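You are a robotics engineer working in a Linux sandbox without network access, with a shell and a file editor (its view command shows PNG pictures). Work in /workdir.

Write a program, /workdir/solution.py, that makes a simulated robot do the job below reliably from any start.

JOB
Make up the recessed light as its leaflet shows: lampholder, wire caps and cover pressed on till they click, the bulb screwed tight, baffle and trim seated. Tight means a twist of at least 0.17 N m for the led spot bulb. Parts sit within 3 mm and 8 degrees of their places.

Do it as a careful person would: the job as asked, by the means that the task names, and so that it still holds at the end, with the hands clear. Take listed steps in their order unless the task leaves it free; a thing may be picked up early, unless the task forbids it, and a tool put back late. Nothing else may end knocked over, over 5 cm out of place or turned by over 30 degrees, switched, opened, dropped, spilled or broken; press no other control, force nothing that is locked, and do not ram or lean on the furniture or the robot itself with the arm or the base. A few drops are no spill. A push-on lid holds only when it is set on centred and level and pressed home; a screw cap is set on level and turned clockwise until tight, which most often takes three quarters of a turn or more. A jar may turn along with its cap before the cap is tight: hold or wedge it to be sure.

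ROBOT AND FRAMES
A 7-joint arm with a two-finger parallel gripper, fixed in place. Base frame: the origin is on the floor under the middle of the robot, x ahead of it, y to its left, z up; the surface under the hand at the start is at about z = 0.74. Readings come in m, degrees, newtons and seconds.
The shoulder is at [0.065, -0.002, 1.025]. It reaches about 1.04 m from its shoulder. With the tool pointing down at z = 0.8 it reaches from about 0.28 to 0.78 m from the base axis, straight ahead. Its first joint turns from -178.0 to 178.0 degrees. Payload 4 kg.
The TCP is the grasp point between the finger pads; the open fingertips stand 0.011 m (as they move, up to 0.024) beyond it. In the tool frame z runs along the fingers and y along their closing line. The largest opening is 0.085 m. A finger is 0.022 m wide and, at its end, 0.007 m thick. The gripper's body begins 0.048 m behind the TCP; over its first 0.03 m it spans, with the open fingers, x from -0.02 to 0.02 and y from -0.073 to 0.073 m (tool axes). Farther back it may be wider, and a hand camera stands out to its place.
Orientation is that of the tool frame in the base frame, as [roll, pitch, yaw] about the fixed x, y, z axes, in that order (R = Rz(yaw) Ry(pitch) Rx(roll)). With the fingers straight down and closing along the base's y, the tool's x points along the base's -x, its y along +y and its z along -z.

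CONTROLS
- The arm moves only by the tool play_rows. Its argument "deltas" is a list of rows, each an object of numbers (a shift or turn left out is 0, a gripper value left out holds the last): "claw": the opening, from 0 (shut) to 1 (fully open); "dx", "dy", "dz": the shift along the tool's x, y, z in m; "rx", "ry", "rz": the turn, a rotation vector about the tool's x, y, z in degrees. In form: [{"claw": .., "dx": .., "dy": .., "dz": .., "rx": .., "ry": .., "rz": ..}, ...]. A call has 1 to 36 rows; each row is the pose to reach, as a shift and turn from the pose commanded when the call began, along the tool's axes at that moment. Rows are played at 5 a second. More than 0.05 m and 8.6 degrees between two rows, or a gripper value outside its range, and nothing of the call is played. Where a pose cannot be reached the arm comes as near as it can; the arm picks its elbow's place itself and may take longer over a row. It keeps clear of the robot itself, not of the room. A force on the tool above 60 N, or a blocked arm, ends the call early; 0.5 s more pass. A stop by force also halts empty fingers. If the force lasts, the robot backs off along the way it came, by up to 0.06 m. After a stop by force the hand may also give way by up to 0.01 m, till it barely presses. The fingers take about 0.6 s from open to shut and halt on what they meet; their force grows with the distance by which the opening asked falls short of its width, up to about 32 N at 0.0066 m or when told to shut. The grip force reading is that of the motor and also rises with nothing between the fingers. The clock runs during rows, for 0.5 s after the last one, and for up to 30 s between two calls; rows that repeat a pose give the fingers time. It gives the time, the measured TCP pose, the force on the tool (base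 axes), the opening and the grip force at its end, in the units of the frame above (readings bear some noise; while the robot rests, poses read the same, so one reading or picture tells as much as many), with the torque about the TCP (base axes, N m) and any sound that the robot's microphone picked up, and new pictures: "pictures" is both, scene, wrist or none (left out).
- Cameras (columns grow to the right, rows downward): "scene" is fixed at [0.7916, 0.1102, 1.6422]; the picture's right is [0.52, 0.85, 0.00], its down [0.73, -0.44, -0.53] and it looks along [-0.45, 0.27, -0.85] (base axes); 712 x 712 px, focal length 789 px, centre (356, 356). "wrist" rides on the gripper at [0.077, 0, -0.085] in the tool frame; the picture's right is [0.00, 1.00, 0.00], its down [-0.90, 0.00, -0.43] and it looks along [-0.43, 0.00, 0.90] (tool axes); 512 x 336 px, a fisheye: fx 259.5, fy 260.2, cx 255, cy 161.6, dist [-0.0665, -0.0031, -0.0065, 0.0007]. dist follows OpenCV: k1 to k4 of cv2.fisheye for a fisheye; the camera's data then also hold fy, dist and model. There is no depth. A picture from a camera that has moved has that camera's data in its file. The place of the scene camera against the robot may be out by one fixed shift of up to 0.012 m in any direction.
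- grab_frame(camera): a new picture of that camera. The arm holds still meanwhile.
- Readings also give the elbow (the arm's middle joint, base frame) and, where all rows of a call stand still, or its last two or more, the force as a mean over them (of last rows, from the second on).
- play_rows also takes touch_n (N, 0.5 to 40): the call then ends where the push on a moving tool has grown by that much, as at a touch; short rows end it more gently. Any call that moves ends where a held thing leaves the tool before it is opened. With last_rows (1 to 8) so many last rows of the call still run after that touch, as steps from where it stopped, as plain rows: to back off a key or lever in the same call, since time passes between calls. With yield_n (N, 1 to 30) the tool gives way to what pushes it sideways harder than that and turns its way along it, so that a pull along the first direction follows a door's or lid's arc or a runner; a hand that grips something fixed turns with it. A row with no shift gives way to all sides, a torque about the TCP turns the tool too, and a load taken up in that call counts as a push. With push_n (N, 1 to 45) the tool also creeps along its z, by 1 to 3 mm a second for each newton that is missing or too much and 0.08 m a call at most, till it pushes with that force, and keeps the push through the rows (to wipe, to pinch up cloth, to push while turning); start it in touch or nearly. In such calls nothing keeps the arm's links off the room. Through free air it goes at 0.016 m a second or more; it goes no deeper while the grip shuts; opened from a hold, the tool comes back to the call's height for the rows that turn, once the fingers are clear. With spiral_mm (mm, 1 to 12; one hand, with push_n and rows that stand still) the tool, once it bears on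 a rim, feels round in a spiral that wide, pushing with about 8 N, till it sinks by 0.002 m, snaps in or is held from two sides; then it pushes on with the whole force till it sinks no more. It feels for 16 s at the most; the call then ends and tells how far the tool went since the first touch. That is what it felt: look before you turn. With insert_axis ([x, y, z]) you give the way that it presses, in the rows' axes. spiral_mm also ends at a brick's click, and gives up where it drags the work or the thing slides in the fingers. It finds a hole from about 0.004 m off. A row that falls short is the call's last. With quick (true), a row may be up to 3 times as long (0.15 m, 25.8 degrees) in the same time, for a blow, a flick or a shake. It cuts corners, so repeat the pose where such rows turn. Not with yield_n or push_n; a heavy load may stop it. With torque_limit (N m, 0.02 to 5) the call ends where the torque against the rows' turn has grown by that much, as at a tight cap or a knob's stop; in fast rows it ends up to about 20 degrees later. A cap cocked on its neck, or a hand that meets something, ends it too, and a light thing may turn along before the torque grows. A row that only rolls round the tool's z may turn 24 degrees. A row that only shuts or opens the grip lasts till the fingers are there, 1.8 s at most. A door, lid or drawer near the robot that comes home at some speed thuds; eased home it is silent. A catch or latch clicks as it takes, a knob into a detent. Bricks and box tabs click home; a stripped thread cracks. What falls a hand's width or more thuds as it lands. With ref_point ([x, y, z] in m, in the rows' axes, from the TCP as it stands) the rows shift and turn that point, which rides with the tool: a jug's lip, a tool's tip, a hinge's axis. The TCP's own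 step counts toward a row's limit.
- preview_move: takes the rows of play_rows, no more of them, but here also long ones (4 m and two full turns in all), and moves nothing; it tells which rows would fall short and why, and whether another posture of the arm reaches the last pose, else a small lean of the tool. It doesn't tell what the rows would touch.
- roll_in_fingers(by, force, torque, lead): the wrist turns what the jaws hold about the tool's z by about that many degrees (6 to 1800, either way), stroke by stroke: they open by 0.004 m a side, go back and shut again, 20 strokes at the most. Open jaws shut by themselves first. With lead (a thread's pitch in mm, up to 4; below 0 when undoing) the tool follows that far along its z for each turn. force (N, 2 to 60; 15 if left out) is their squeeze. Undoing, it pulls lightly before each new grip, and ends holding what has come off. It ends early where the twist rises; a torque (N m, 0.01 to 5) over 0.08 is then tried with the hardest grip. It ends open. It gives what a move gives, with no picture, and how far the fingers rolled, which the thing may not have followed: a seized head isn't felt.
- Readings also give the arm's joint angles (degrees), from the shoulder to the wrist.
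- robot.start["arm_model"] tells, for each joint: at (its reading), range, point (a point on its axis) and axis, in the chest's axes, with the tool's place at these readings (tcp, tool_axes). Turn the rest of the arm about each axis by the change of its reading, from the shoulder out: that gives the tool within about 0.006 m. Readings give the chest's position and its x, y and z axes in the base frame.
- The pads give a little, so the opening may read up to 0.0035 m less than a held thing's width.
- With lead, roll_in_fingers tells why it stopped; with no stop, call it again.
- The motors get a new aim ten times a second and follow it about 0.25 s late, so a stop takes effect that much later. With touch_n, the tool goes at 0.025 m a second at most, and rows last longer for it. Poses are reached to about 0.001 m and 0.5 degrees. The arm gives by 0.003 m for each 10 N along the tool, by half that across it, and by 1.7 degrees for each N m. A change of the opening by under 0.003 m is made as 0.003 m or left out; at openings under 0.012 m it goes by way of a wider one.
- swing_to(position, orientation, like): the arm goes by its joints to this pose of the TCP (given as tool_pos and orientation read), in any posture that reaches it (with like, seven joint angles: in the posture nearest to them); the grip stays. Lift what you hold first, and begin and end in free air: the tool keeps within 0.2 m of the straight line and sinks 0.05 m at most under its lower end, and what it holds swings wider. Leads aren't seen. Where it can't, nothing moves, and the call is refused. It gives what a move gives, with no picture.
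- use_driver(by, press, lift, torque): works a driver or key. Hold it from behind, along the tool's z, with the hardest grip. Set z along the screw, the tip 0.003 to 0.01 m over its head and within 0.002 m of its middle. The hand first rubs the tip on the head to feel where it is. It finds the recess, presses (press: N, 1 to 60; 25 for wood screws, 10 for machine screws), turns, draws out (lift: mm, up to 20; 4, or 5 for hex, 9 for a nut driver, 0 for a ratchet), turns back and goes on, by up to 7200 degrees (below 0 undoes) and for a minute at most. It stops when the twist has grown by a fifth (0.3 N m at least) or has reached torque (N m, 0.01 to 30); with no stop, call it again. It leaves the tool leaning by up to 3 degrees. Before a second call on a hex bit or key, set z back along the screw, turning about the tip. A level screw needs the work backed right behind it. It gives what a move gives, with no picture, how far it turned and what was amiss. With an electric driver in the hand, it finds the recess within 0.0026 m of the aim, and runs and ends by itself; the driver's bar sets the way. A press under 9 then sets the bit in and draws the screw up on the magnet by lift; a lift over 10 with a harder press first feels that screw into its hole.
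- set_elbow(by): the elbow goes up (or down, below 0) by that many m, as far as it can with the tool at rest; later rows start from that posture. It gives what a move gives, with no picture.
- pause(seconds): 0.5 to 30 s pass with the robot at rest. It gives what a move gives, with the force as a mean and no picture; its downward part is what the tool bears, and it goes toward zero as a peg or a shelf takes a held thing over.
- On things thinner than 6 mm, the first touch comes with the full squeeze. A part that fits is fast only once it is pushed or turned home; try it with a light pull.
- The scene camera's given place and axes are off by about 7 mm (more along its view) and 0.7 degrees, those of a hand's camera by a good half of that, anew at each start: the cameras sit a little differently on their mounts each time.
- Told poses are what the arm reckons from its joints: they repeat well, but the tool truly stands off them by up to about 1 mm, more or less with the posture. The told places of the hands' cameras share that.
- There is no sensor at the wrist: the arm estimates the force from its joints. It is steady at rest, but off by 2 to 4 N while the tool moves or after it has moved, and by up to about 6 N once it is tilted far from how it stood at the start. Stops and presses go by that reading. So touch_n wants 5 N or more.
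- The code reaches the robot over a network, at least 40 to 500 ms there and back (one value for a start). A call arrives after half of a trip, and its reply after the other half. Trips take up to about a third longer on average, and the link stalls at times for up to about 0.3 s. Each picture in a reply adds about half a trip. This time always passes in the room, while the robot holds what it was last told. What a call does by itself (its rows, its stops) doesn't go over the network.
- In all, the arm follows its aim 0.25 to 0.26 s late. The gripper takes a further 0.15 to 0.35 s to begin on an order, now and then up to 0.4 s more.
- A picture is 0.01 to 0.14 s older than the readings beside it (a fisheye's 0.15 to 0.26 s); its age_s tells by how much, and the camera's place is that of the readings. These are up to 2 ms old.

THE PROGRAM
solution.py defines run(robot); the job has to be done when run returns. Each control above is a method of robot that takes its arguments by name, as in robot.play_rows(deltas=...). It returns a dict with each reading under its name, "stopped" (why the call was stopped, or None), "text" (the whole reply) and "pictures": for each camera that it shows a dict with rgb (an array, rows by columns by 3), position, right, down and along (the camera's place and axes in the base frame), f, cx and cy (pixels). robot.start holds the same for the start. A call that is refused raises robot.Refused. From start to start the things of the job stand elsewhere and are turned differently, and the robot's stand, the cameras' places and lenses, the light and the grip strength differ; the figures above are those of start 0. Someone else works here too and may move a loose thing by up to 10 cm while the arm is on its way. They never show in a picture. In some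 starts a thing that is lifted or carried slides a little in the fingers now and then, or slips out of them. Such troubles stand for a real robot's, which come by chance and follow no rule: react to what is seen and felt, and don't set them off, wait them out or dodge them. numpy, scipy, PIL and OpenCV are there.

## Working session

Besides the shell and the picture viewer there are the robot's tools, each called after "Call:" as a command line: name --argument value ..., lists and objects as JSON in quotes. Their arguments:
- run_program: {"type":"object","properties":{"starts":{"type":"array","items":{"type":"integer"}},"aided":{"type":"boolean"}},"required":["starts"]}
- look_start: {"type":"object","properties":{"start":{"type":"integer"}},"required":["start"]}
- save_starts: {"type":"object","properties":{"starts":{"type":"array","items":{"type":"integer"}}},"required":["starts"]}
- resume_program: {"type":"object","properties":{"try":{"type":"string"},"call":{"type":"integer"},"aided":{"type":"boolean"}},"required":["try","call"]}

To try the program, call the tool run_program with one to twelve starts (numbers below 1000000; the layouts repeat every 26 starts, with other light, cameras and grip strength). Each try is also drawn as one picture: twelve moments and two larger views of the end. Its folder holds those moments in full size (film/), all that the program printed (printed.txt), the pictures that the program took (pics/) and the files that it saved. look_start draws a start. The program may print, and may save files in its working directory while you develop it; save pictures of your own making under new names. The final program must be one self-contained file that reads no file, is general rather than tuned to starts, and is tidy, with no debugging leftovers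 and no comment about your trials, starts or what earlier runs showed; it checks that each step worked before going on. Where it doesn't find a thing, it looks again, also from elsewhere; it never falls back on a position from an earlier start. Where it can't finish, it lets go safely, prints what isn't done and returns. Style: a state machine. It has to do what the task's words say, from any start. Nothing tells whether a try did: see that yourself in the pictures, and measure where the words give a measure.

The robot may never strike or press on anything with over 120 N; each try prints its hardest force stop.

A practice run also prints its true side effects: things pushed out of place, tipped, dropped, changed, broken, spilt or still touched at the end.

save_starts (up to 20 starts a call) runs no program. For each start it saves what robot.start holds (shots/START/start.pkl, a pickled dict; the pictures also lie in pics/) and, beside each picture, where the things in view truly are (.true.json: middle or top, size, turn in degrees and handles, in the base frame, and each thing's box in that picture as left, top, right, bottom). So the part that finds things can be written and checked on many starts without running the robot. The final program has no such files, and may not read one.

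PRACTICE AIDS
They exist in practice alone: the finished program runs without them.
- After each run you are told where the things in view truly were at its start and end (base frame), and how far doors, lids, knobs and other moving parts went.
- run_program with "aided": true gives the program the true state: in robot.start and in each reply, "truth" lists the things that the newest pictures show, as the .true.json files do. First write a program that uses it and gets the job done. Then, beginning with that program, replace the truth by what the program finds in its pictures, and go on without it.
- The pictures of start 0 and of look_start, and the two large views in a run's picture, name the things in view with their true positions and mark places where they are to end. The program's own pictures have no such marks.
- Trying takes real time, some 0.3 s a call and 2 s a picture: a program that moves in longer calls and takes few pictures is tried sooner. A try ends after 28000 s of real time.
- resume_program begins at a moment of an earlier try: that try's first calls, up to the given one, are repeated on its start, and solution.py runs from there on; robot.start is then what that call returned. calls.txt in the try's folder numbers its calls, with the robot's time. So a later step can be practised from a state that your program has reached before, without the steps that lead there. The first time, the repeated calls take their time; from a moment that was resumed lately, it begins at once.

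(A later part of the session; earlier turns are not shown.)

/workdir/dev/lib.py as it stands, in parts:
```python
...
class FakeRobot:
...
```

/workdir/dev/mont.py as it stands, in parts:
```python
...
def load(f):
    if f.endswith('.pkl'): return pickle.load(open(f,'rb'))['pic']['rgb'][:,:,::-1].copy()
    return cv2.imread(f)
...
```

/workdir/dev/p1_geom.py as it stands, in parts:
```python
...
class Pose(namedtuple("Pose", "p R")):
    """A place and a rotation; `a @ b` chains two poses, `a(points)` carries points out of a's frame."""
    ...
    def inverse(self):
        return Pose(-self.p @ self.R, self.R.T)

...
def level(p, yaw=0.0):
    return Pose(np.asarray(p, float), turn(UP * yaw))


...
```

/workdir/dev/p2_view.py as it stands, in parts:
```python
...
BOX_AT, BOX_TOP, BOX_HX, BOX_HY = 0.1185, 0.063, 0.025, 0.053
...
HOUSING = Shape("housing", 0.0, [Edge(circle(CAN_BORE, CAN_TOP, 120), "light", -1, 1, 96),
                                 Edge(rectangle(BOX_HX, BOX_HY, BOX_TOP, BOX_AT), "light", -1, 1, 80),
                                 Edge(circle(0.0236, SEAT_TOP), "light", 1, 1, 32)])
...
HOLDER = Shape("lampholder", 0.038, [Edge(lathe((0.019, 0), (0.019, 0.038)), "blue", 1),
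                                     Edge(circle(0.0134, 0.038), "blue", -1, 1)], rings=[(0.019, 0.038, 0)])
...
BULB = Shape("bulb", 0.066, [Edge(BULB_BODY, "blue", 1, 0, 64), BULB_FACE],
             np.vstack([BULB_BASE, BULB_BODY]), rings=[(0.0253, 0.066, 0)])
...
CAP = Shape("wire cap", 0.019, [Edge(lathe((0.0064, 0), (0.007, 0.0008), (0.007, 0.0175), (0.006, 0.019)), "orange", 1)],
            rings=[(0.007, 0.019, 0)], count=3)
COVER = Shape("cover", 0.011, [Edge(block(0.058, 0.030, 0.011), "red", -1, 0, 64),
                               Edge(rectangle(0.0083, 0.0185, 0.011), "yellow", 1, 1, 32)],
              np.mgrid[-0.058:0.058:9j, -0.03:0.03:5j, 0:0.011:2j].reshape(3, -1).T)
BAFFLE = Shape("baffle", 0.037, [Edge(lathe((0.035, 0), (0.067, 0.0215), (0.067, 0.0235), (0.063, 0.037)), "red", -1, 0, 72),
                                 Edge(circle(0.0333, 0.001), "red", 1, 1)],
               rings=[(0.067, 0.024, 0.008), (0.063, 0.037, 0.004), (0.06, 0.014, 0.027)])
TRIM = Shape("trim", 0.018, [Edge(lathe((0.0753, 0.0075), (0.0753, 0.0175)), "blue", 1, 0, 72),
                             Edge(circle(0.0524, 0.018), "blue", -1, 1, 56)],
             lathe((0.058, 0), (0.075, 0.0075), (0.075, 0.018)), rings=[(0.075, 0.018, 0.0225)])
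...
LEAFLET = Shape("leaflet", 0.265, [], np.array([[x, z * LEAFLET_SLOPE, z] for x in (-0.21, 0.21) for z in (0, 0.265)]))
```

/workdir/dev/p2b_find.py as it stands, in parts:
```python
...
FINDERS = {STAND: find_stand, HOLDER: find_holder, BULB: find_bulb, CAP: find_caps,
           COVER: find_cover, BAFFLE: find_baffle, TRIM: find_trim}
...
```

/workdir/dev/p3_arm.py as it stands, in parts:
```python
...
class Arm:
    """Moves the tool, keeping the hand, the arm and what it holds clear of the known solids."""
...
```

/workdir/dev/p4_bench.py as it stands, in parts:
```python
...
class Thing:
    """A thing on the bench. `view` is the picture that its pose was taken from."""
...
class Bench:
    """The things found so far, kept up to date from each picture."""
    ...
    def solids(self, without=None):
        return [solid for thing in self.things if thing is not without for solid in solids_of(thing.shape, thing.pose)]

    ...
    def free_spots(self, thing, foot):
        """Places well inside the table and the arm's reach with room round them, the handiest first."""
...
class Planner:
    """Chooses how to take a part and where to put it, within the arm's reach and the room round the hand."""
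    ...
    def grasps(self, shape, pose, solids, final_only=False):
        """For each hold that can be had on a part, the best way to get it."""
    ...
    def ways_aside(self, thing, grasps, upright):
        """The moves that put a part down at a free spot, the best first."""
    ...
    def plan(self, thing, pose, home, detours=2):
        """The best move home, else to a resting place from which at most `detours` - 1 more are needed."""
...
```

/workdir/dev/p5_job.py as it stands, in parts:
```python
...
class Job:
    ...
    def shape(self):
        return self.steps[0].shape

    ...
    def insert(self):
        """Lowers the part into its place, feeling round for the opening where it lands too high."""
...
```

Call:
run_program --starts '[100,101,102,103,104,105,106,107,108,109,110,111]' --aided true

```text
start 100: the program ran to its end; ended at 220 s after 120 calls; force stops 0; side effects: none; picture: runs/037_start100/film.png
truly, at the start (base frame, m): light baffle middle [0.228, 0.447, 0.758], turned 148.0 degrees; light trim ring middle [0.338, 0.633, 0.749], turned 22.0 degrees; porcelain lampholder middle [0.506, 0.259, 0.759], turned 145.0 degrees; led spot bulb middle [0.434, 0.2, 0.76], turned 7.0 degrees; push-on wire cap middle [0.588, 0.323, 0.747], turned -106.0 degrees; push-on wire cap middle [0.617, 0.23, 0.747], turned 130.0 degrees; push-on wire cap middle [0.63, 0.155, 0.747], turned 59.0 degrees; splice cover middle [0.681, 0.379, 0.745], turned -117.0 degrees
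truly, at the end (base frame, m): light baffle middle [0.228, 0.447, 0.758], turned 148.0 degrees; light trim ring middle [0.338, 0.633, 0.749], turned 22.0 degrees; porcelain lampholder middle [0.595, 0.395, 0.759], turned 164.0 degrees; led spot bulb middle [0.434, 0.2, 0.76], turned 7.0 degrees; push-on wire cap middle [0.588, 0.323, 0.747], turned -106.0 degrees; push-on wire cap middle [0.617, 0.23, 0.747], turned 130.0 degrees; push-on wire cap middle [0.63, 0.155, 0.747], turned 59.0 degrees; splice cover middle [0.681, 0.379, 0.745], turned -116.0 degrees; recessed light leaflet middle [0.701, 0.621, 0.873], turned -44.0 degrees
lampholder/carry t66: FAULT the lampholder slipped out of the fingers
lampholder/examine t78: examined 0.9792 [0.181  0.0804 0.0188] true-est [-0.2 -1.2  0.2] tilt 90/90.3 dyaw 91
lampholder/plan t91: FAULT there is no way to take the lampholder
lampholder/plan t104: FAULT there is no way to take the lampholder
lampholder/locate t109: not where it was 0.7865 [0.5949 0.3959 0.759 ] true-est [ 0.1 -0.9  0. ] tilt 90/90.0 dyaw 90
lampholder/examine t119: examined 0.9861 [0.1811 0.0803 0.0184] true-est [-0.2 -1.1  0.6] tilt 90/91.0 dyaw 91
lampholder/plan t132: FAULT there is no way to take the lampholder
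lampholder/plan t144: FAULT there is no way to take the lampholder
lampholder/locate t149: not where it was 0.7448 [0.5951 0.3964 0.759 ] true-est [-0.1 -1.4  0. ] tilt 90/90.0 dyaw 91
lampholder/examine t157: examined 0.9722 [0.1809 0.0801 0.0189] true-est [ 0.1 -1.1  0.1] tilt 90/90.4 dyaw 91
lampholder/plan t169: FAULT there is no way to take the lampholder
lampholder/plan t181: FAULT there is no way to take the lampholder
lampholder/locate t186: not where it was 0.7240 [0.595 0.397 0.759] true-est [-0. -2.  0.] tilt 90/90.0 dyaw 91
lampholder/examine t194: examined 0.9306 [0.1808 0.0803 0.017 ] true-est [-0.  -1.3  2. ] tilt 90/90.1 dyaw 91
lampholder/plan t206: FAULT there is no way to take the lampholder
lampholder/plan t217: FAULT there is no way to take the lampholder
Not done: lampholder, bulb, wire cap, wire cap, wire cap, cover, baffle, trim - there is no way to take the lampholder

start 101: the program ran to its end; ended at 355 s after 157 calls; force stops 0; side effects: none; picture: runs/037_start101/film.png
truly, at the start (base frame, m): light baffle middle [0.394, 0.471, 0.758], turned 178.0 degrees; light trim ring middle [0.557, 0.435, 0.749], turned 87.0 degrees; porcelain lampholder middle [0.618, 0.121, 0.759], turned 24.0 degrees; led spot bulb middle [0.59, -0.12, 0.76], turned -160.0 degrees; push-on wire cap middle [0.616, 0.184, 0.747], turned -145.0 degrees; push-on wire cap middle [0.45, -0.075, 0.747], turned 102.0 degrees; push-on wire cap middle [0.402, 0.028, 0.747], turned 107.0 degrees; splice cover middle [0.573, -0.022, 0.745], turned -84.0 degrees; recessed light leaflet middle [0.773, 0.18, 0.873], turned -93.0 degrees
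truly, at the end (base frame, m): light baffle middle [0.394, 0.471, 0.758], turned 178.0 degrees; light trim ring middle [0.557, 0.435, 0.749], turned 87.0 degrees; porcelain lampholder middle [0.52, 0.24, 0.781], turned 18.0 degrees; led spot bulb middle [0.52, 0.24, 0.812], turned -64.0 degrees; push-on wire cap middle [0.616, 0.184, 0.747], turned -145.0 degrees; push-on wire cap middle [0.45, -0.075, 0.747], turned 102.0 degrees; push-on wire cap middle [0.402, 0.028, 0.747], turned 107.0 degrees; splice cover middle [0.573, -0.022, 0.745], turned -84.0 degrees; recessed light leaflet middle [0.773, 0.18, 0.873], turned -93.0 degrees
cap/plan t288: FAULT there is no way to take the wire cap
cap/plan t296: FAULT there is no way to take the wire cap
cap/plan t304: FAULT there is no way to take the wire cap
cap/plan t312: FAULT there is no way to take the wire cap
cap/plan t320: FAULT there is no way to take the wire cap
cap/plan t328: FAULT there is no way to take the wire cap
cap/plan t336: FAULT there is no way to take the wire cap
cap/plan t344: FAULT there is no way to take the wire cap
cap/plan t352: FAULT there is no way to take the wire cap
Not done: wire cap, wire cap, wire cap, cover, baffle, trim - there is no way to take the wire cap

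start 102: the program ran to its end; ended at 942 s after 433 calls; force stops 0; side effects: none; picture: runs/037_start102/film.png
truly, at the start (base frame, m): light baffle middle [0.356, 0.224, 0.758], turned 113.0 degrees; light trim ring middle [0.436, 0.417, 0.749], turned -139.0 degrees; porcelain lampholder middle [0.671, 0.104, 0.759], turned 111.0 degrees; led spot bulb middle [0.788, -0.04, 0.76], turned 120.0 degrees; push-on wire cap middle [0.654, 0.296, 0.747], turned -126.0 degrees; push-on wire cap middle [0.683, 0.039, 0.747], turned 47.0 degrees; push-on wire cap middle [0.66, -0.127, 0.747], turned 121.0 degrees; splice cover middle [0.821, 0.149, 0.745], turned 17.0 degrees
truly, at the end (base frame, m): light baffle middle [0.551, 0.254, 0.826], turned 85.0 degrees; light trim ring middle [0.551, 0.254, 0.846], turned -140.0 degrees; porcelain lampholder middle [0.552, 0.254, 0.781], turned 126.0 degrees; led spot bulb middle [0.552, 0.254, 0.812], turned -92.0 degrees; splice cover middle [0.635, 0.171, 0.799], turned -45.0 degrees; recessed light leaflet middle [0.812, 0.443, 0.873], turned -48.0 degrees
bulb/insert t171: spiral 4.1961
cover/insert t769: spiral 7.9003
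The light is made up.

start 103: the program ran to its end; ended at 1036 s after 402 calls; force stops 0; side effects: none; picture: runs/037_start103/film.png
truly, at the start (base frame, m): light baffle middle [0.163, 0.469, 0.758], turned -61.0 degrees; light trim ring middle [0.312, 0.622, 0.749], turned -126.0 degrees; porcelain lampholder middle [0.334, 0.244, 0.759], turned 165.0 degrees; led spot bulb middle [0.284, 0.362, 0.763], turned -41.0 degrees; push-on wire cap middle [0.343, 0.317, 0.747], turned -74.0 degrees; push-on wire cap middle [0.594, 0.416, 0.747], turned 1.0 degrees; push-on wire cap middle [0.462, 0.261, 0.747], turned 136.0 degrees; splice cover middle [0.609, 0.247, 0.745], turned -24.0 degrees; recessed light leaflet middle [0.617, 0.611, 0.873], turned -48.0 degrees
truly, at the end (base frame, m): light baffle middle [0.376, 0.431, 0.826], turned -83.0 degrees; light trim ring middle [0.376, 0.432, 0.846], turned -111.0 degrees; porcelain lampholder middle [0.375, 0.431, 0.781], turned 150.0 degrees; led spot bulb middle [0.375, 0.431, 0.812], turned -121.0 degrees; splice cover middle [0.458, 0.348, 0.799], turned -45.0 degrees; recessed light leaflet middle [0.617, 0.611, 0.873], turned -48.0 degrees
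The light is made up.

start 104: the program ran to its end; ended at 917 s after 424 calls; force stops 0; side effects: none; picture: runs/037_start104/film.png
truly, at the start (base frame, m): light baffle middle [0.198, 0.374, 0.758], turned -52.0 degrees; light trim ring middle [0.144, 0.576, 0.749], turned -8.0 degrees; porcelain lampholder middle [0.341, 0.632, 0.759], turned -124.0 degrees; led spot bulb middle [0.597, 0.422, 0.76], turned 10.0 degrees; push-on wire cap middle [0.544, 0.486, 0.747], turned -115.0 degrees; push-on wire cap middle [0.489, 0.387, 0.747], turned 100.0 degrees; push-on wire cap middle [0.632, 0.329, 0.747], turned 121.0 degrees; splice cover middle [0.633, 0.528, 0.745], turned -171.0 degrees
truly, at the end (base frame, m): light baffle middle [0.36, 0.521, 0.826], turned -97.0 degrees; light trim ring middle [0.36, 0.52, 0.846], turned -7.0 degrees; porcelain lampholder middle [0.36, 0.52, 0.781], turned -152.0 degrees; led spot bulb middle [0.36, 0.52, 0.812], turned -29.0 degrees; splice cover middle [0.478, 0.52, 0.799], turned -180.0 degrees; recessed light leaflet middle [0.3, 0.816, 0.873], turned -2.0 degrees
bulb/insert t150: spiral 5.8596
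cover/insert t727: spiral 8.9271
The light is made up.

start 105: the program ran to its end; ended at 934 s after 440 calls; force stops 0; side effects: none; picture: runs/037_start105/film.png
truly, at the start (base frame, m): light baffle middle [0.187, 0.487, 0.758], turned -19.0 degrees; light trim ring middle [0.358, 0.634, 0.749], turned 44.0 degrees; porcelain lampholder middle [0.436, 0.187, 0.759], turned -154.0 degrees; led spot bulb middle [0.722, 0.179, 0.76], turned -114.0 degrees; push-on wire cap middle [0.566, 0.447, 0.747], turned 9.0 degrees; push-on wire cap middle [0.474, 0.108, 0.747], turned -159.0 degrees; push-on wire cap middle [0.548, 0.068, 0.747], turned 164.0 degrees; splice cover middle [0.63, 0.251, 0.745], turned -52.0 degrees
truly, at the end (base frame, m): light baffle middle [0.446, 0.432, 0.826], turned -59.0 degrees; light trim ring middle [0.447, 0.432, 0.846], turned 44.0 degrees; porcelain lampholder middle [0.446, 0.431, 0.781], turned -151.0 degrees; led spot bulb middle [0.446, 0.431, 0.812], turned -73.0 degrees; splice cover middle [0.529, 0.348, 0.799], turned -45.0 degrees; recessed light leaflet middle [0.726, 0.546, 0.873], turned -29.0 degrees
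cap/carry t307: FAULT the wire cap slipped out of the fingers
cap/examine t327: examined 1.0000 [0.1884 0.0007 0.0064] true-est [-0.3 -0.   0.6] tilt 88/92.3 dyaw 95
The light is made up.

start 106: the program ran to its end; ended at 892 s after 416 calls; force stops 0; side effects: none; picture: runs/037_start106/film.png
truly, at the start (base frame, m): light baffle middle [0.149, 0.545, 0.758], turned 163.0 degrees; light trim ring middle [0.272, 0.752, 0.749], turned 129.0 degrees; porcelain lampholder middle [0.253, 0.456, 0.759], turned -54.0 degrees; led spot bulb middle [0.612, 0.337, 0.76], turned 72.0 degrees; push-on wire cap middle [0.31, 0.417, 0.747], turned -164.0 degrees; push-on wire cap middle [0.417, 0.21, 0.747], turned -22.0 degrees; push-on wire cap middle [0.543, 0.416, 0.747], turned 139.0 degrees; splice cover middle [0.456, 0.367, 0.745], turned 163.0 degrees
truly, at the end (base frame, m): light baffle middle [0.34, 0.538, 0.826], turned 130.0 degrees; light trim ring middle [0.34, 0.538, 0.846], turned 85.0 degrees; led spot bulb middle [0.34, 0.537, 0.812], turned -65.0 degrees; splice cover middle [0.423, 0.454, 0.799], turned 135.0 degrees; recessed light leaflet middle [0.592, 0.737, 0.873], turned -47.0 degrees
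cover/carry t674: carry stopped stopped in row 12: the arm was blocked; the comman True
The light is made up.

start 107: the program ran to its end; ended at 1133 s after 472 calls; force stops 0; side effects: none; picture: runs/037_start107/film.png
truly, at the start (base frame, m): light baffle middle [0.208, 0.541, 0.758], turned 178.0 degrees; light trim ring middle [0.314, 0.719, 0.749], turned -52.0 degrees; porcelain lampholder middle [0.522, 0.336, 0.759], turned -89.0 degrees; led spot bulb middle [0.438, 0.268, 0.76], turned 32.0 degrees; push-on wire cap middle [0.671, 0.336, 0.747], turned 25.0 degrees; push-on wire cap middle [0.379, 0.351, 0.747], turned 154.0 degrees; push-on wire cap middle [0.492, 0.219, 0.747], turned -88.0 degrees; splice cover middle [0.755, 0.435, 0.745], turned -76.0 degrees
truly, at the end (base frame, m): light baffle middle [0.41, 0.537, 0.826], turned 148.0 degrees; light trim ring middle [0.41, 0.538, 0.846], turned -91.0 degrees; porcelain lampholder middle [0.41, 0.537, 0.781], turned -71.0 degrees; led spot bulb middle [0.41, 0.537, 0.812], turned -92.0 degrees; splice cover middle [0.494, 0.454, 0.799], turned -44.0 degrees; recessed light leaflet middle [0.586, 0.793, 0.873], turned -41.0 degrees
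bulb/insert t152: spiral 8.3252
cap/locate t307: not where it was 1.0000 [0.3783 0.3516 0.747 ] true-est [49.7  8.4  0. ] tilt 90/90.0 dyaw -105
cover/press t858: FAULT the cover did not click home
cover/examine t872: examined 0.5833 [0.1181 0.0031 0.0629] true-est [-0.2 -0.7  0.1] tilt 5/5.4 dyaw -90
trim/carry t1041: FAULT the trim slipped out of the fingers
trim/examine t1055: examined 0.9427 [-0.1326  0.061   0.0186] true-est [ 0.5 -0.7  1.4] tilt 12/11.1 dyaw -46
The light is made up.

start 108: the program ran to its end; ended at 851 s after 365 calls; force stops 0; side effects: none; picture: runs/037_start108/film.png
truly, at the start (base frame, m): light baffle middle [0.261, 0.47, 0.758], turned -88.0 degrees; light trim ring middle [0.371, 0.648, 0.749], turned 45.0 degrees; porcelain lampholder middle [0.432, 0.295, 0.759], turned 165.0 degrees; led spot bulb middle [0.453, 0.198, 0.76], turned 80.0 degrees; push-on wire cap middle [0.661, 0.156, 0.747], turned -178.0 degrees; push-on wire cap middle [0.59, 0.05, 0.747], turned -23.0 degrees; push-on wire cap middle [0.398, 0.24, 0.747], turned -90.0 degrees; splice cover middle [0.709, 0.272, 0.745], turned 57.0 degrees
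truly, at the end (base frame, m): light baffle middle [0.446, 0.431, 0.826], turned -119.0 degrees; light trim ring middle [0.446, 0.431, 0.846], turned 44.0 degrees; porcelain lampholder middle [0.445, 0.431, 0.781], turned -166.0 degrees; led spot bulb middle [0.445, 0.431, 0.812], turned 134.0 degrees; splice cover middle [0.529, 0.348, 0.799], turned -45.0 degrees; recessed light leaflet middle [0.747, 0.552, 0.873], turned -54.0 degrees
The light is made up.

start 109: the program ran to its end; ended at 885 s after 371 calls; force stops 0; side effects: none; picture: runs/037_start109/film.png
truly, at the start (base frame, m): light baffle middle [0.184, 0.524, 0.758], turned 89.0 degrees; light trim ring middle [0.297, 0.7, 0.749], turned 142.0 degrees; porcelain lampholder middle [0.58, 0.477, 0.759], turned -11.0 degrees; led spot bulb middle [0.629, 0.089, 0.755], turned -42.0 degrees; push-on wire cap middle [0.481, 0.257, 0.747], turned -103.0 degrees; push-on wire cap middle [0.325, 0.335, 0.747], turned 145.0 degrees; push-on wire cap middle [0.423, 0.293, 0.747], turned -64.0 degrees; splice cover middle [0.778, 0.396, 0.745], turned 167.0 degrees
truly, at the end (base frame, m): light baffle middle [0.41, 0.467, 0.826], turned 60.0 degrees; light trim ring middle [0.41, 0.468, 0.846], turned 96.0 degrees; porcelain lampholder middle [0.41, 0.467, 0.781], turned 30.0 degrees; led spot bulb middle [0.41, 0.467, 0.812], turned -43.0 degrees; splice cover middle [0.494, 0.383, 0.799], turned 135.0 degrees; recessed light leaflet middle [0.611, 0.675, 0.873], turned -46.0 degrees
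baffle/pick t717: moved? 0.0714
The light is made up.

start 110: the program ran to its end; ended at 375 s after 156 calls; force stops 0; side effects: none; picture: runs/037_start110/film.png
truly, at the start (base frame, m): light baffle middle [0.32, 0.488, 0.758], turned 178.0 degrees; light trim ring middle [0.554, 0.627, 0.749], turned -166.0 degrees; porcelain lampholder middle [0.569, 0.266, 0.759], turned -13.0 degrees; led spot bulb middle [0.284, 0.029, 0.76], turned 85.0 degrees; push-on wire cap middle [0.404, 0.204, 0.747], turned 41.0 degrees; push-on wire cap middle [0.283, 0.346, 0.747], turned -7.0 degrees; push-on wire cap middle [0.561, 0.371, 0.747], turned -59.0 degrees; splice cover middle [0.501, 0.094, 0.745], turned -28.0 degrees
truly, at the end (base frame, m): light baffle middle [0.32, 0.488, 0.758], turned 178.0 degrees; light trim ring middle [0.554, 0.627, 0.749], turned -166.0 degrees; porcelain lampholder middle [0.47, 0.39, 0.781], turned 1.0 degrees; led spot bulb middle [0.47, 0.39, 0.812], turned -144.0 degrees; push-on wire cap middle [0.404, 0.204, 0.747], turned 41.0 degrees; push-on wire cap middle [0.283, 0.346, 0.747], turned -7.0 degrees; push-on wire cap middle [0.561, 0.371, 0.747], turned -59.0 degrees; splice cover middle [0.501, 0.094, 0.745], turned -28.0 degrees; recessed light leaflet middle [0.771, 0.413, 0.873], turned -93.0 degrees
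cap/plan t286: FAULT there is no way to take the wire cap
cap/plan t297: FAULT there is no way to take the wire cap
cap/plan t308: FAULT there is no way to take the wire cap
cap/plan t319: FAULT there is no way to take the wire cap
cap/plan t330: FAULT there is no way to take the wire cap
cap/plan t340: FAULT there is no way to take the wire cap
cap/plan t351: FAULT there is no way to take the wire cap
cap/plan t362: FAULT there is no way to take the wire cap
cap/plan t373: FAULT there is no way to take the wire cap
Not done: wire cap, wire cap, wire cap, cover, baffle, trim - there is no way to take the wire cap

start 111: the program ran to its end; ended at 976 s after 393 calls; force stops 0; side effects: none; picture: runs/037_start111/film.png
truly, at the start (base frame, m): light baffle middle [0.504, 0.443, 0.758], turned 2.0 degrees; light trim ring middle [0.719, 0.403, 0.749], turned 108.0 degrees; porcelain lampholder middle [0.673, -0.023, 0.759], turned 25.0 degrees; led spot bulb middle [0.496, 0.218, 0.76], turned -21.0 degrees; push-on wire cap middle [0.714, 0.221, 0.747], turned 31.0 degrees; push-on wire cap middle [0.504, 0.075, 0.747], turned 65.0 degrees; push-on wire cap middle [0.442, -0.058, 0.747], turned 6.0 degrees; splice cover middle [0.554, -0.077, 0.745], turned -178.0 degrees
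truly, at the end (base frame, m): light baffle middle [0.621, 0.191, 0.826], turned 2.0 degrees; light trim ring middle [0.621, 0.192, 0.846], turned 63.0 degrees; porcelain lampholder middle [0.62, 0.19, 0.781], turned 55.0 degrees; led spot bulb middle [0.62, 0.19, 0.812], turned -58.0 degrees; splice cover middle [0.62, 0.072, 0.799], turned -90.0 degrees; recessed light leaflet middle [0.918, 0.036, 0.873], turned -82.0 degrees
The light is made up.
```

```bash
cd /workdir && ls runs/037_start100 runs/037_start101 | head -120; cat dev/lib.py; cat dev/ev3.py; cat dev/show.py; cat dev/lg.sh
```

```text
runs/037_start100:
calls.txt
film
film.png
log.txt
pics
printed.txt
solution.py
v001_lampholder_survey.pkl
v002_lampholder_survey.pkl
v003_lampholder_survey.pkl
v004_lampholder_calibrate.pkl
v005_lampholder_calibrate.pkl
v006_lampholder_calibrate.pkl
v007_lampholder_calibrate.pkl
v008_lampholder_locate.pkl
v009_lampholder_measure.pkl
v010_lampholder_pick.pkl
v011_lampholder_pick.pkl
v012_lampholder_examine.pkl
v013_lampholder_examine.pkl
v014_lampholder_examine.pkl
v015_lampholder_measure.pkl
v016_lampholder_measure.pkl
v017_lampholder_locate.pkl
v018_lampholder_measure.pkl
v019_lampholder_measure.pkl
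v020_lampholder_locate.pkl
v021_lampholder_examine.pkl
v022_lampholder_examine.pkl
v023_lampholder_examine.pkl
v024_lampholder_measure.pkl
v025_lampholder_measure.pkl
v026_lampholder_locate.pkl
v027_lampholder_measure.pkl
v028_lampholder_measure.pkl
v029_lampholder_locate.pkl
v030_lampholder_examine.pkl
v031_lampholder_examine.pkl
v032_lampholder_examine.pkl
v033_lampholder_measure.pkl
v034_lampholder_measure.pkl
v035_lampholder_locate.pkl
v036_lampholder_measure.pkl
v037_lampholder_measure.pkl
v038_lampholder_locate.pkl
v039_lampholder_examine.pkl
v040_lampholder_examine.pkl
v041_lampholder_examine.pkl
v042_lampholder_measure.pkl
v043_lampholder_measure.pkl
v044_lampholder_locate.pkl
v045_lampholder_measure.pkl
v046_lampholder_measure.pkl

runs/037_start101:
calls.txt
film
film.png
log.txt
pics
printed.txt
solution.py
v001_lampholder_survey.pkl
v002_lampholder_survey.pkl
v003_lampholder_survey.pkl
v004_lampholder_calibrate.pkl
v005_lampholder_calibrate.pkl
v006_lampholder_calibrate.pkl
v007_lampholder_calibrate.pkl
v008_lampholder_locate.pkl
v009_lampholder_measure.pkl
v010_lampholder_pick.pkl
v011_lampholder_pick.pkl
v012_lampholder_carry.pkl
v013_bulb_locate.pkl
v014_bulb_measure.pkl
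v015_bulb_pick.pkl
v016_bulb_pick.pkl
v017_bulb_carry.pkl
v018_bulb_carry.pkl
v019_bulb_carry.pkl
v020_bulb_screw.pkl
v021_cap_locate.pkl
v022_cap_measure.pkl
v023_cap_measure.pkl
v024_cap_locate.pkl
v025_cap_measure.pkl
v026_cap_measure.pkl
v027_cap_locate.pkl
v028_cap_measure.pkl
v029_cap_measure.pkl
v030_cap_locate.pkl
v031_cap_measure.pkl
v032_cap_measure.pkl
v033_cap_locate.pkl
v034_cap_measure.pkl
v035_cap_measure.pkl
v036_cap_locate.pkl
v037_cap_measure.pkl
v038_cap_measure.pkl
v039_cap_locate.pkl
v040_cap_measure.pkl
v041_cap_measure.pkl
v042_cap_locate.pkl
v043_cap_measure.pkl
v044_cap_measure.pkl
v045_cap_locate.pkl
v046_cap_measure.pkl
v047_cap_measure.pkl
import pickle,glob,sys,os,time
_D=os.path.dirname(os.path.abspath(__file__))
for _f in ('p1_geom.py','p2_view.py','p2b_find.py','p3_arm.py','p4_bench.py'): exec(compile(open(f'{_D}/{_f}').read(),f'{_D}/{_f}','exec'))
from mont import mont
np.set_printoptions(precision=4,suppress=True,linewidth=160)
def loadv(f,mount=None):
    d=pickle.load(open(f,'rb')); v=View(d['pic'],Pose(d['p'],d['R']),d.get('width',0.085),d.get('mount',np.zeros(6)) if mount is None else mount); v.d=d; v.name=os.path.basename(f); return v
def startv(i):
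    s=pickle.load(open(f'/workdir/shots/{i}/start.pkl','rb'))
    return View(s['pictures']['wrist'],Pose(np.array(s['tool_pos']),Rotation.from_euler('xyz',s['orientation'],degrees=True).as_matrix()),0.085,np.zeros(6))
def bgr(v,gamma=1): return (255*(np.clip(v.rgb,0,255)/255)**gamma).astype(np.uint8)[:,:,::-1].copy()
def draw(v,items,sc=1,gamma=0.8,crop=None):
    im=cv2.resize(bgr(v,gamma),None,fx=sc,fy=sc,interpolation=cv2.INTER_CUBIC)
    for it in items:
        sh,pose=it[:2]; col=it[3] if len(it)>3 else (0,255,0)
        for e in sh.edges:
            o=outline(e,pose.inverse()(v.eye.p))
            if o is None: continue
            for p,s in zip(v.project(pose(o[0])),v.shows(pose(o[0]),0)):
                q=((p+.5)*sc-.5).round().astype(int); cv2.rectangle(im,tuple(q),tuple(q+(sc>1.5)),col if s else (0,0,255),-1)
        if len(it)>2 and it[2]: cv2.putText(im,it[2],tuple((v.project(pose.p)*sc).astype(int)),0,0.45,(255,0,0),1)
    if crop is not None:
        c=(v.project(crop[0])*sc).astype(int); h=crop[1]
        im=cv2.getRectSubPix(im,(2*h,2*h),(float(c[0]),float(c[1])))
    return im

def LOG(*a): pass
def NOTE(*a): pass
class FakeRobot:
    def __init__(s,i): s.start=pickle.load(open(f'/workdir/shots/{i}/start.pkl','rb'))
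import sys; sys.path.insert(0,'/workdir/dev')
from lib import *
from multiprocessing import Pool
cv2.setNumThreads(1)
W=pickle.load(open('/workdir/dev/W.pkl','rb'))
SH={s.name:s for s in list(FINDERS)+[HOUSING,LEAFLET]}
def one(w):
    i,things,marks=w
    P={n:Pose(p,R) for n,p,R in things}; H=P['housing']
    B=Bench(H,P['leaflet']); B.table_marks+=marks
    B.things+=[Thing(SH[n],Pose(p,R)) for n,p,R in things if SH[n] in FINDERS]
    if os.environ.get('INV'):
        c=B.loose(COVER)[0]; c.pose=reversed_ends(COVER,H@level([0.21,0,0],i*40))
    a=Arm(FakeRobot(i)); pl=Planner(a,B)
    steps=[(HOLDER,H@level([0,0,0.022])),(BULB,H@level([0,0,0.049]))]+[(CAP,H@level([BOX_AT,k*WIRE_PITCH,0.0405])) for k in (0,-1,1)]+[(COVER,H@level([BOX_AT,0,0.0535],90)),(BAFFLE,H@level([0,0,0.0675])),(TRIM,H@level([0,0,0.097]))]
    if os.environ.get('INV'): steps=steps[5:6]; B.things=[t for t in B.things if t.shape not in (CAP,HOLDER,BULB)]
    s=f'{i:2d}'; t0=time.process_time()
    for sh,home in steps:
        s+=f' | {sh.name[-4:]}'
        for n in range(4):
            a.solids=B.solids()
            opts=[(t,pl.plan(t,t.pose,home,2-min(n,2))) for t in B.loose(sh)]
            opts=[o for o in opts if o[1]]
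            if not opts:
                t=B.loose(sh)[0]; s+=f' NONE(r{np.hypot(*(t.middle-a.kin.foot)[:2]):.2f}) {pl.slide(t) if sh is COVER else ""}'; t.pose=home; t.fixed=True; break
            t,m=min(opts,key=lambda o:o[1].cost)
            s+=f' {m.cost:.0f}'+('' if m.grasp.play>0.007 else f'p{m.grasp.play*1000:.0f}')
            t.pose=settled(sh,m.place)
            if m.final: t.fixed=True; break
    return s+f' t{time.process_time()-t0:.0f}'
if __name__=='__main__':
    sel=[int(x) for x in sys.argv[1:]]
    for s in Pool(2).imap(one,[w for w in W if not sel or w[0] in sel]): print(s,flush=True)
import sys; sys.path.insert(0,'/workdir/dev')
from lib import *
# show.py cols scale half run/start:n,n ...  : draws held/target part
SH={s.name.split()[-1]:s for s in FINDERS}
cols=int(sys.argv[1]); sc=float(sys.argv[2]); half=int(sys.argv[3]); ims=[]
for a in sys.argv[4:]:
  r,ns=a.split(':'); r,s=r.split('/'); run=f'/workdir/runs/{int(r):03d}_start{s}'
  for n in ns.split(','):
    f=glob.glob(f'{run}/v{int(n):03d}_*.pkl')[0]; v=loadv(f); d=v.d; sh=SH.get(v.name.split('_')[1])
    pose=v.tool@Pose(*d['grip']) if d['grip'] else Pose(*d['thing']) if d['thing'] else None
    im=draw(v,[(sh,pose)] if pose and sh and not os.environ.get('BARE') else [],sc,0.8,(pose(sh.middle),half) if half and pose else None)
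    cv2.putText(im,f'{r}/{s} '+v.name[:-4],(3,14),0,0.45,(255,255,0),1); ims.append(im)
while len(ims)%cols: ims.append(ims[0]*0)
cv2.imwrite('/tmp/m.png',np.vstack([np.hstack(ims[k:k+cols]) for k in range(0,len(ims),cols)]))
# lg.sh rundir-prefix [pattern]: notes of a run
for d in /workdir/runs/$1; do echo "# $d"
grep -E "^(##|====)" $d/log.txt | grep -v "## pic" | sed 's/true-est/T/; s/^## //; s/  */ /g; s/\(\.[0-9][0-9]\)[0-9][0-9]\b/\1/g' | awk '/^====/{st=$2"/"$3; next}{print st": "$0}' | grep -E "${2:-.}" | cut -c1-${3:-150}; done
```

```bash
cd /workdir && grep -E "^(##|====)" runs/037_start101/log.txt | tail -60 | cut -c1-220
```

```text
## pic v033_cap_locate.pkl
==== cap measure
## located [0.6084 0.1784 0.747 ] 1.0000 true-est [-0.1  0.1  0. ] tilt 90/90.0 dyaw 180
## pic v034_cap_measure.pkl
## measured 1.0000 1.0000 sense [-0.171, -0.081] true-est [0.1 0.1 0. ] tilt 90/90.0 dyaw 180
## pic v035_cap_measure.pkl
## measured 1.0000 1.0000 sense [-0.17, -0.081, -0.125] true-est [ 0.1 -0.   0. ] tilt 90/90.0 dyaw 180
==== cap plan
## !! FAULT there is no way to take the wire cap
==== cap recover
==== cap examine
==== cap locate
## pic v036_cap_locate.pkl
==== cap measure
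## located [0.6083 0.1783 0.747 ] 1.0000 true-est [-0.1  0.2  0. ] tilt 90/90.0 dyaw 180
## pic v037_cap_measure.pkl
## measured 1.0000 1.0000 sense [-0.092, -0.223] true-est [-0.1  0.1  0. ] tilt 90/90.0 dyaw 179
## pic v038_cap_measure.pkl
## measured 1.0000 1.0000 sense [-0.092, -0.224, -0.208] true-est [-0.   0.1  0. ] tilt 90/90.0 dyaw 179
==== cap plan
## !! FAULT there is no way to take the wire cap
==== cap recover
==== cap examine
==== cap locate
## pic v039_cap_locate.pkl
==== cap measure
## located [0.6083 0.1782 0.747 ] 1.0000 true-est [0.  0.2 0. ] tilt 90/90.0 dyaw 179
## pic v040_cap_measure.pkl
## measured 1.0000 1.0000 sense [-0.231, -0.145] true-est [-0.1  0.1  0. ] tilt 90/90.0 dyaw 179
## pic v041_cap_measure.pkl
## measured 1.0000 1.0000 sense [-0.231, -0.143, -0.086] true-est [-0.1  0.   0. ] tilt 90/90.0 dyaw 179
==== cap plan
## !! FAULT there is no way to take the wire cap
==== cap recover
==== cap examine
==== cap locate
## pic v042_cap_locate.pkl
==== cap measure
## located [0.6085 0.1782 0.747 ] 1.0000 true-est [-0.1  0.2  0. ] tilt 90/90.0 dyaw 179
## pic v043_cap_measure.pkl
## measured 1.0000 1.0000 sense [-0.193, -0.14] true-est [-0.1  0.   0. ] tilt 90/90.0 dyaw 179
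## pic v044_cap_measure.pkl
## measured 1.0000 1.0000 sense [-0.192, -0.14, -0.176] true-est [-0. -0.  0.] tilt 90/90.0 dyaw 179
==== cap plan
## !! FAULT there is no way to take the wire cap
==== cap recover
==== cap examine
==== cap locate
## pic v045_cap_locate.pkl
==== cap measure
## located [0.6082 0.1781 0.747 ] 1.0000 true-est [0.1 0.3 0. ] tilt 90/90.0 dyaw 179
## pic v046_cap_measure.pkl
## measured 1.0000 1.0000 sense [-0.168, -0.187] true-est [0.2 0.2 0. ] tilt 90/90.0 dyaw 179
## pic v047_cap_measure.pkl
## measured 1.0000 0.9931 sense [-0.166, -0.19, -0.144] true-est [0.2 0.1 0. ] tilt 90/90.0 dyaw 179
==== cap plan
## !! FAULT there is no way to take the wire cap
==== cap give_up
==== cap retreat
==== cap report
```

```bash
cd /workdir && cat > dev/ev10.py <<'EOF'
import sys; sys.path.insert(0,'/workdir/dev')
from lib import *
SH={s.name:s for s in list(FINDERS)+[HOUSING,LEAFLET]}
def world(run,n=None):
    fs=sorted(glob.glob(f'/workdir/runs/{run}/v*.pkl')); f=fs[-1] if n is None else [x for x in fs if f'/v{n:03d}' in x][0]
    d=pickle.load(open(f,'rb')); H=Pose(*d['H'])
    L=[Pose(p,R) for n_,p,R,fx in d['things'] if n_=='leaflet'][0]
    B=Bench(H,L)
    d0=[pickle.load(open(x,'rb')) for x in fs if 'locate' in x][0]
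    B.table_marks+=[Pose(p,R)(SH[n_].middle) for n_,p,R,fx in d0['things'] if n_!='leaflet']
    for n_,p,R,fx in d['things']:
        if SH[n_] in FINDERS:
            t=Thing(SH[n_],Pose(p,R)); t.fixed=fx; B.things.append(t)
    tp=Pose(*d['thing']); th=min([t for t in B.things if t.shape in FINDERS],key=lambda t:np.linalg.norm(t.pose.p-tp.p))
    st=int(run.split('start')[1])
    a=Arm(FakeRobot(st if os.path.exists(f'/workdir/shots/{st}') else st%26)); a.solids=B.solids()
    return d,H,B,th,a,Planner(a,B)
HOMES={HOLDER:level([0,0,0.022]),BULB:level([0,0,0.049]),CAP:level([BOX_AT,0,0.0405]),COVER:level([BOX_AT,0,0.0535],90),BAFFLE:level([0,0,0.0675]),TRIM:level([0,0,0.097])}
if __name__=='__main__':
  for run in sys.argv[1:]:
    d,H,B,th,a,pl=world(run)
    Hi=H.inverse()
    print(run,th.shape.name,'at',Hi(th.middle),'axis',Hi.R@th.pose.axis,'r %.2f'%np.hypot(*(th.middle-a.kin.foot)[:2]),'foot',Hi(a.kin.foot)[:2])
    for t in B.things[1:]:
        if np.linalg.norm(t.middle-th.middle)<0.15 and t is not th: print('   ',t.shape.name,Hi(t.middle),t.fixed)
    g=pl.grasps(th.shape,th.pose,B.solids(th)); print('  grasps',len(g),[round(x.cost) for x in g[:8]])
    g0=pl.grasps(th.shape,th.pose,[]); print('  free grasps',len(g0))
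    print('  spots',len(B.free_spots(th,a.kin.foot)))
    if g:
        for up in (True,False): print('  aside',up,len(pl.ways_aside(th,g[:8],up)))
    m=pl.plan(th,th.pose,H@HOMES[th.shape]); print('  plan',m and m.cost)
EOF
python3 dev/ev10.py 037_start100 037_start101 037_start110 036_start22 036_start10 036_start12 036_start8 036_start21 036_start1 036_start15; ls shots | wc -l
```

```text
037_start100 lampholder at [0.1805 0.0799 0.019 ] axis [-0.4783  0.8782  0.    ] r 0.67 foot [ 0.0839 -0.5785]
    wire cap [0.2273 0.0241 0.007 ] False
    cover [0.2535 0.1296 0.0055] False
  grasps 0 []
  free grasps 11
  spots 6
  plan None
037_start101 wire cap at [0.0558 0.0956 0.007 ] axis [-0.5826  0.8127  0.    ] r 0.59 foot [ 0.2395 -0.4603]
    leaflet [0.05   0.162  0.1325] True
    lampholder [0.    0.    0.041] True
    bulb [0.    0.    0.072] True
  grasps 0 []
  free grasps 188
  spots 6
  plan None
037_start110 wire cap at [0.0181 0.0914 0.007 ] axis [-0.8653 -0.5013  0.    ] r 0.62 foot [ 0.3898 -0.4097]
    lampholder [0.    0.    0.041] True
    bulb [0.    0.    0.072] True
  grasps 0 []
  free grasps 163
  spots 6
  plan None
036_start22 lampholder at [0.    0.    0.041] axis [0. 0. 1.] r 0.58 foot [ 0.0825 -0.5779]
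  grasps 1 [10]
  free grasps 9
  spots 6
  aside True 1
  aside False 0
  plan 18.711534083944656
036_start10 lampholder at [ 0.0218 -0.026   0.0442] axis [ 0.1905 -0.2015  0.9608] r 0.60 foot [ 0.0823 -0.6275]
    wire cap [ 0.0104 -0.1133  0.007 ] False
  grasps 0 []
  free grasps 9
  spots 6
  plan None
036_start12 trim at [-0.0334  0.0407  0.0902] axis [-0.5866  0.6905  0.4233] r 0.63 foot [ 0.0808 -0.5785]
    lampholder [0.    0.    0.041] True
    bulb [0.    0.    0.072] True
    baffle [0.    0.    0.086] True
  grasps 0 []
  free grasps 0
  spots 6
  plan None
036_start8 trim at [-0.0421  0.0787  0.0665] axis [-0.414   0.7701  0.4854] r 0.69 foot [ 0.1837 -0.5773]
    leaflet [-0.03    0.197   0.1325] True
    lampholder [0.    0.    0.041] True
    bulb [0.    0.    0.072] True
    baffle [0.    0.    0.086] True
  grasps 0 []
  free grasps 0
  spots 6
  plan None
036_start21 lampholder at [0.1606 0.2658 0.019 ] axis [0.3528 0.9357 0.    ] r 0.90 foot [ 0.2314 -0.6275]
  grasps 0 []
  free grasps 4
  spots 6
  plan None
036_start1 bulb at [0.1143 0.0985 0.021 ] axis [-0.9325  0.2335  0.2756] r 0.68 foot [ 0.0325 -0.578 ]
    leaflet [0.14   0.19   0.1325] True
    wire cap [0.0747 0.0969 0.007 ] False
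    wire cap [0.0595 0.0946 0.007 ] False
  grasps 0 []
  free grasps 30
  spots 6
  plan None
036_start15 wire cap at [-0.0155 -0.0891  0.0095] axis [0. 0. 1.] r 0.43 foot [-0.1099 -0.5097]
    bulb [0.    0.    0.072] True
    lampholder [0.    0.    0.041] True
  grasps 4 [49, 68, 73, 92]
  free grasps 18
  spots 6
  aside True 4
  aside False 0
  plan 127.34284985715136
26
```

```bash
cd /workdir && BARE=1 python3 dev/show.py 3 1 0 37/100:15,16,17 37/101:21,22,23 37/110:21,22,23; ls runs/037_start110 | tail -30 | head -12
```

```text
v016_bulb_pick.pkl
v017_bulb_carry.pkl
v018_bulb_screw.pkl
v019_cap_locate.pkl
v020_cap_measure.pkl
v021_cap_measure.pkl
v022_cap_locate.pkl
v023_cap_measure.pkl
v024_cap_measure.pkl
v025_cap_locate.pkl
v026_cap_measure.pkl
v027_cap_measure.pkl
```

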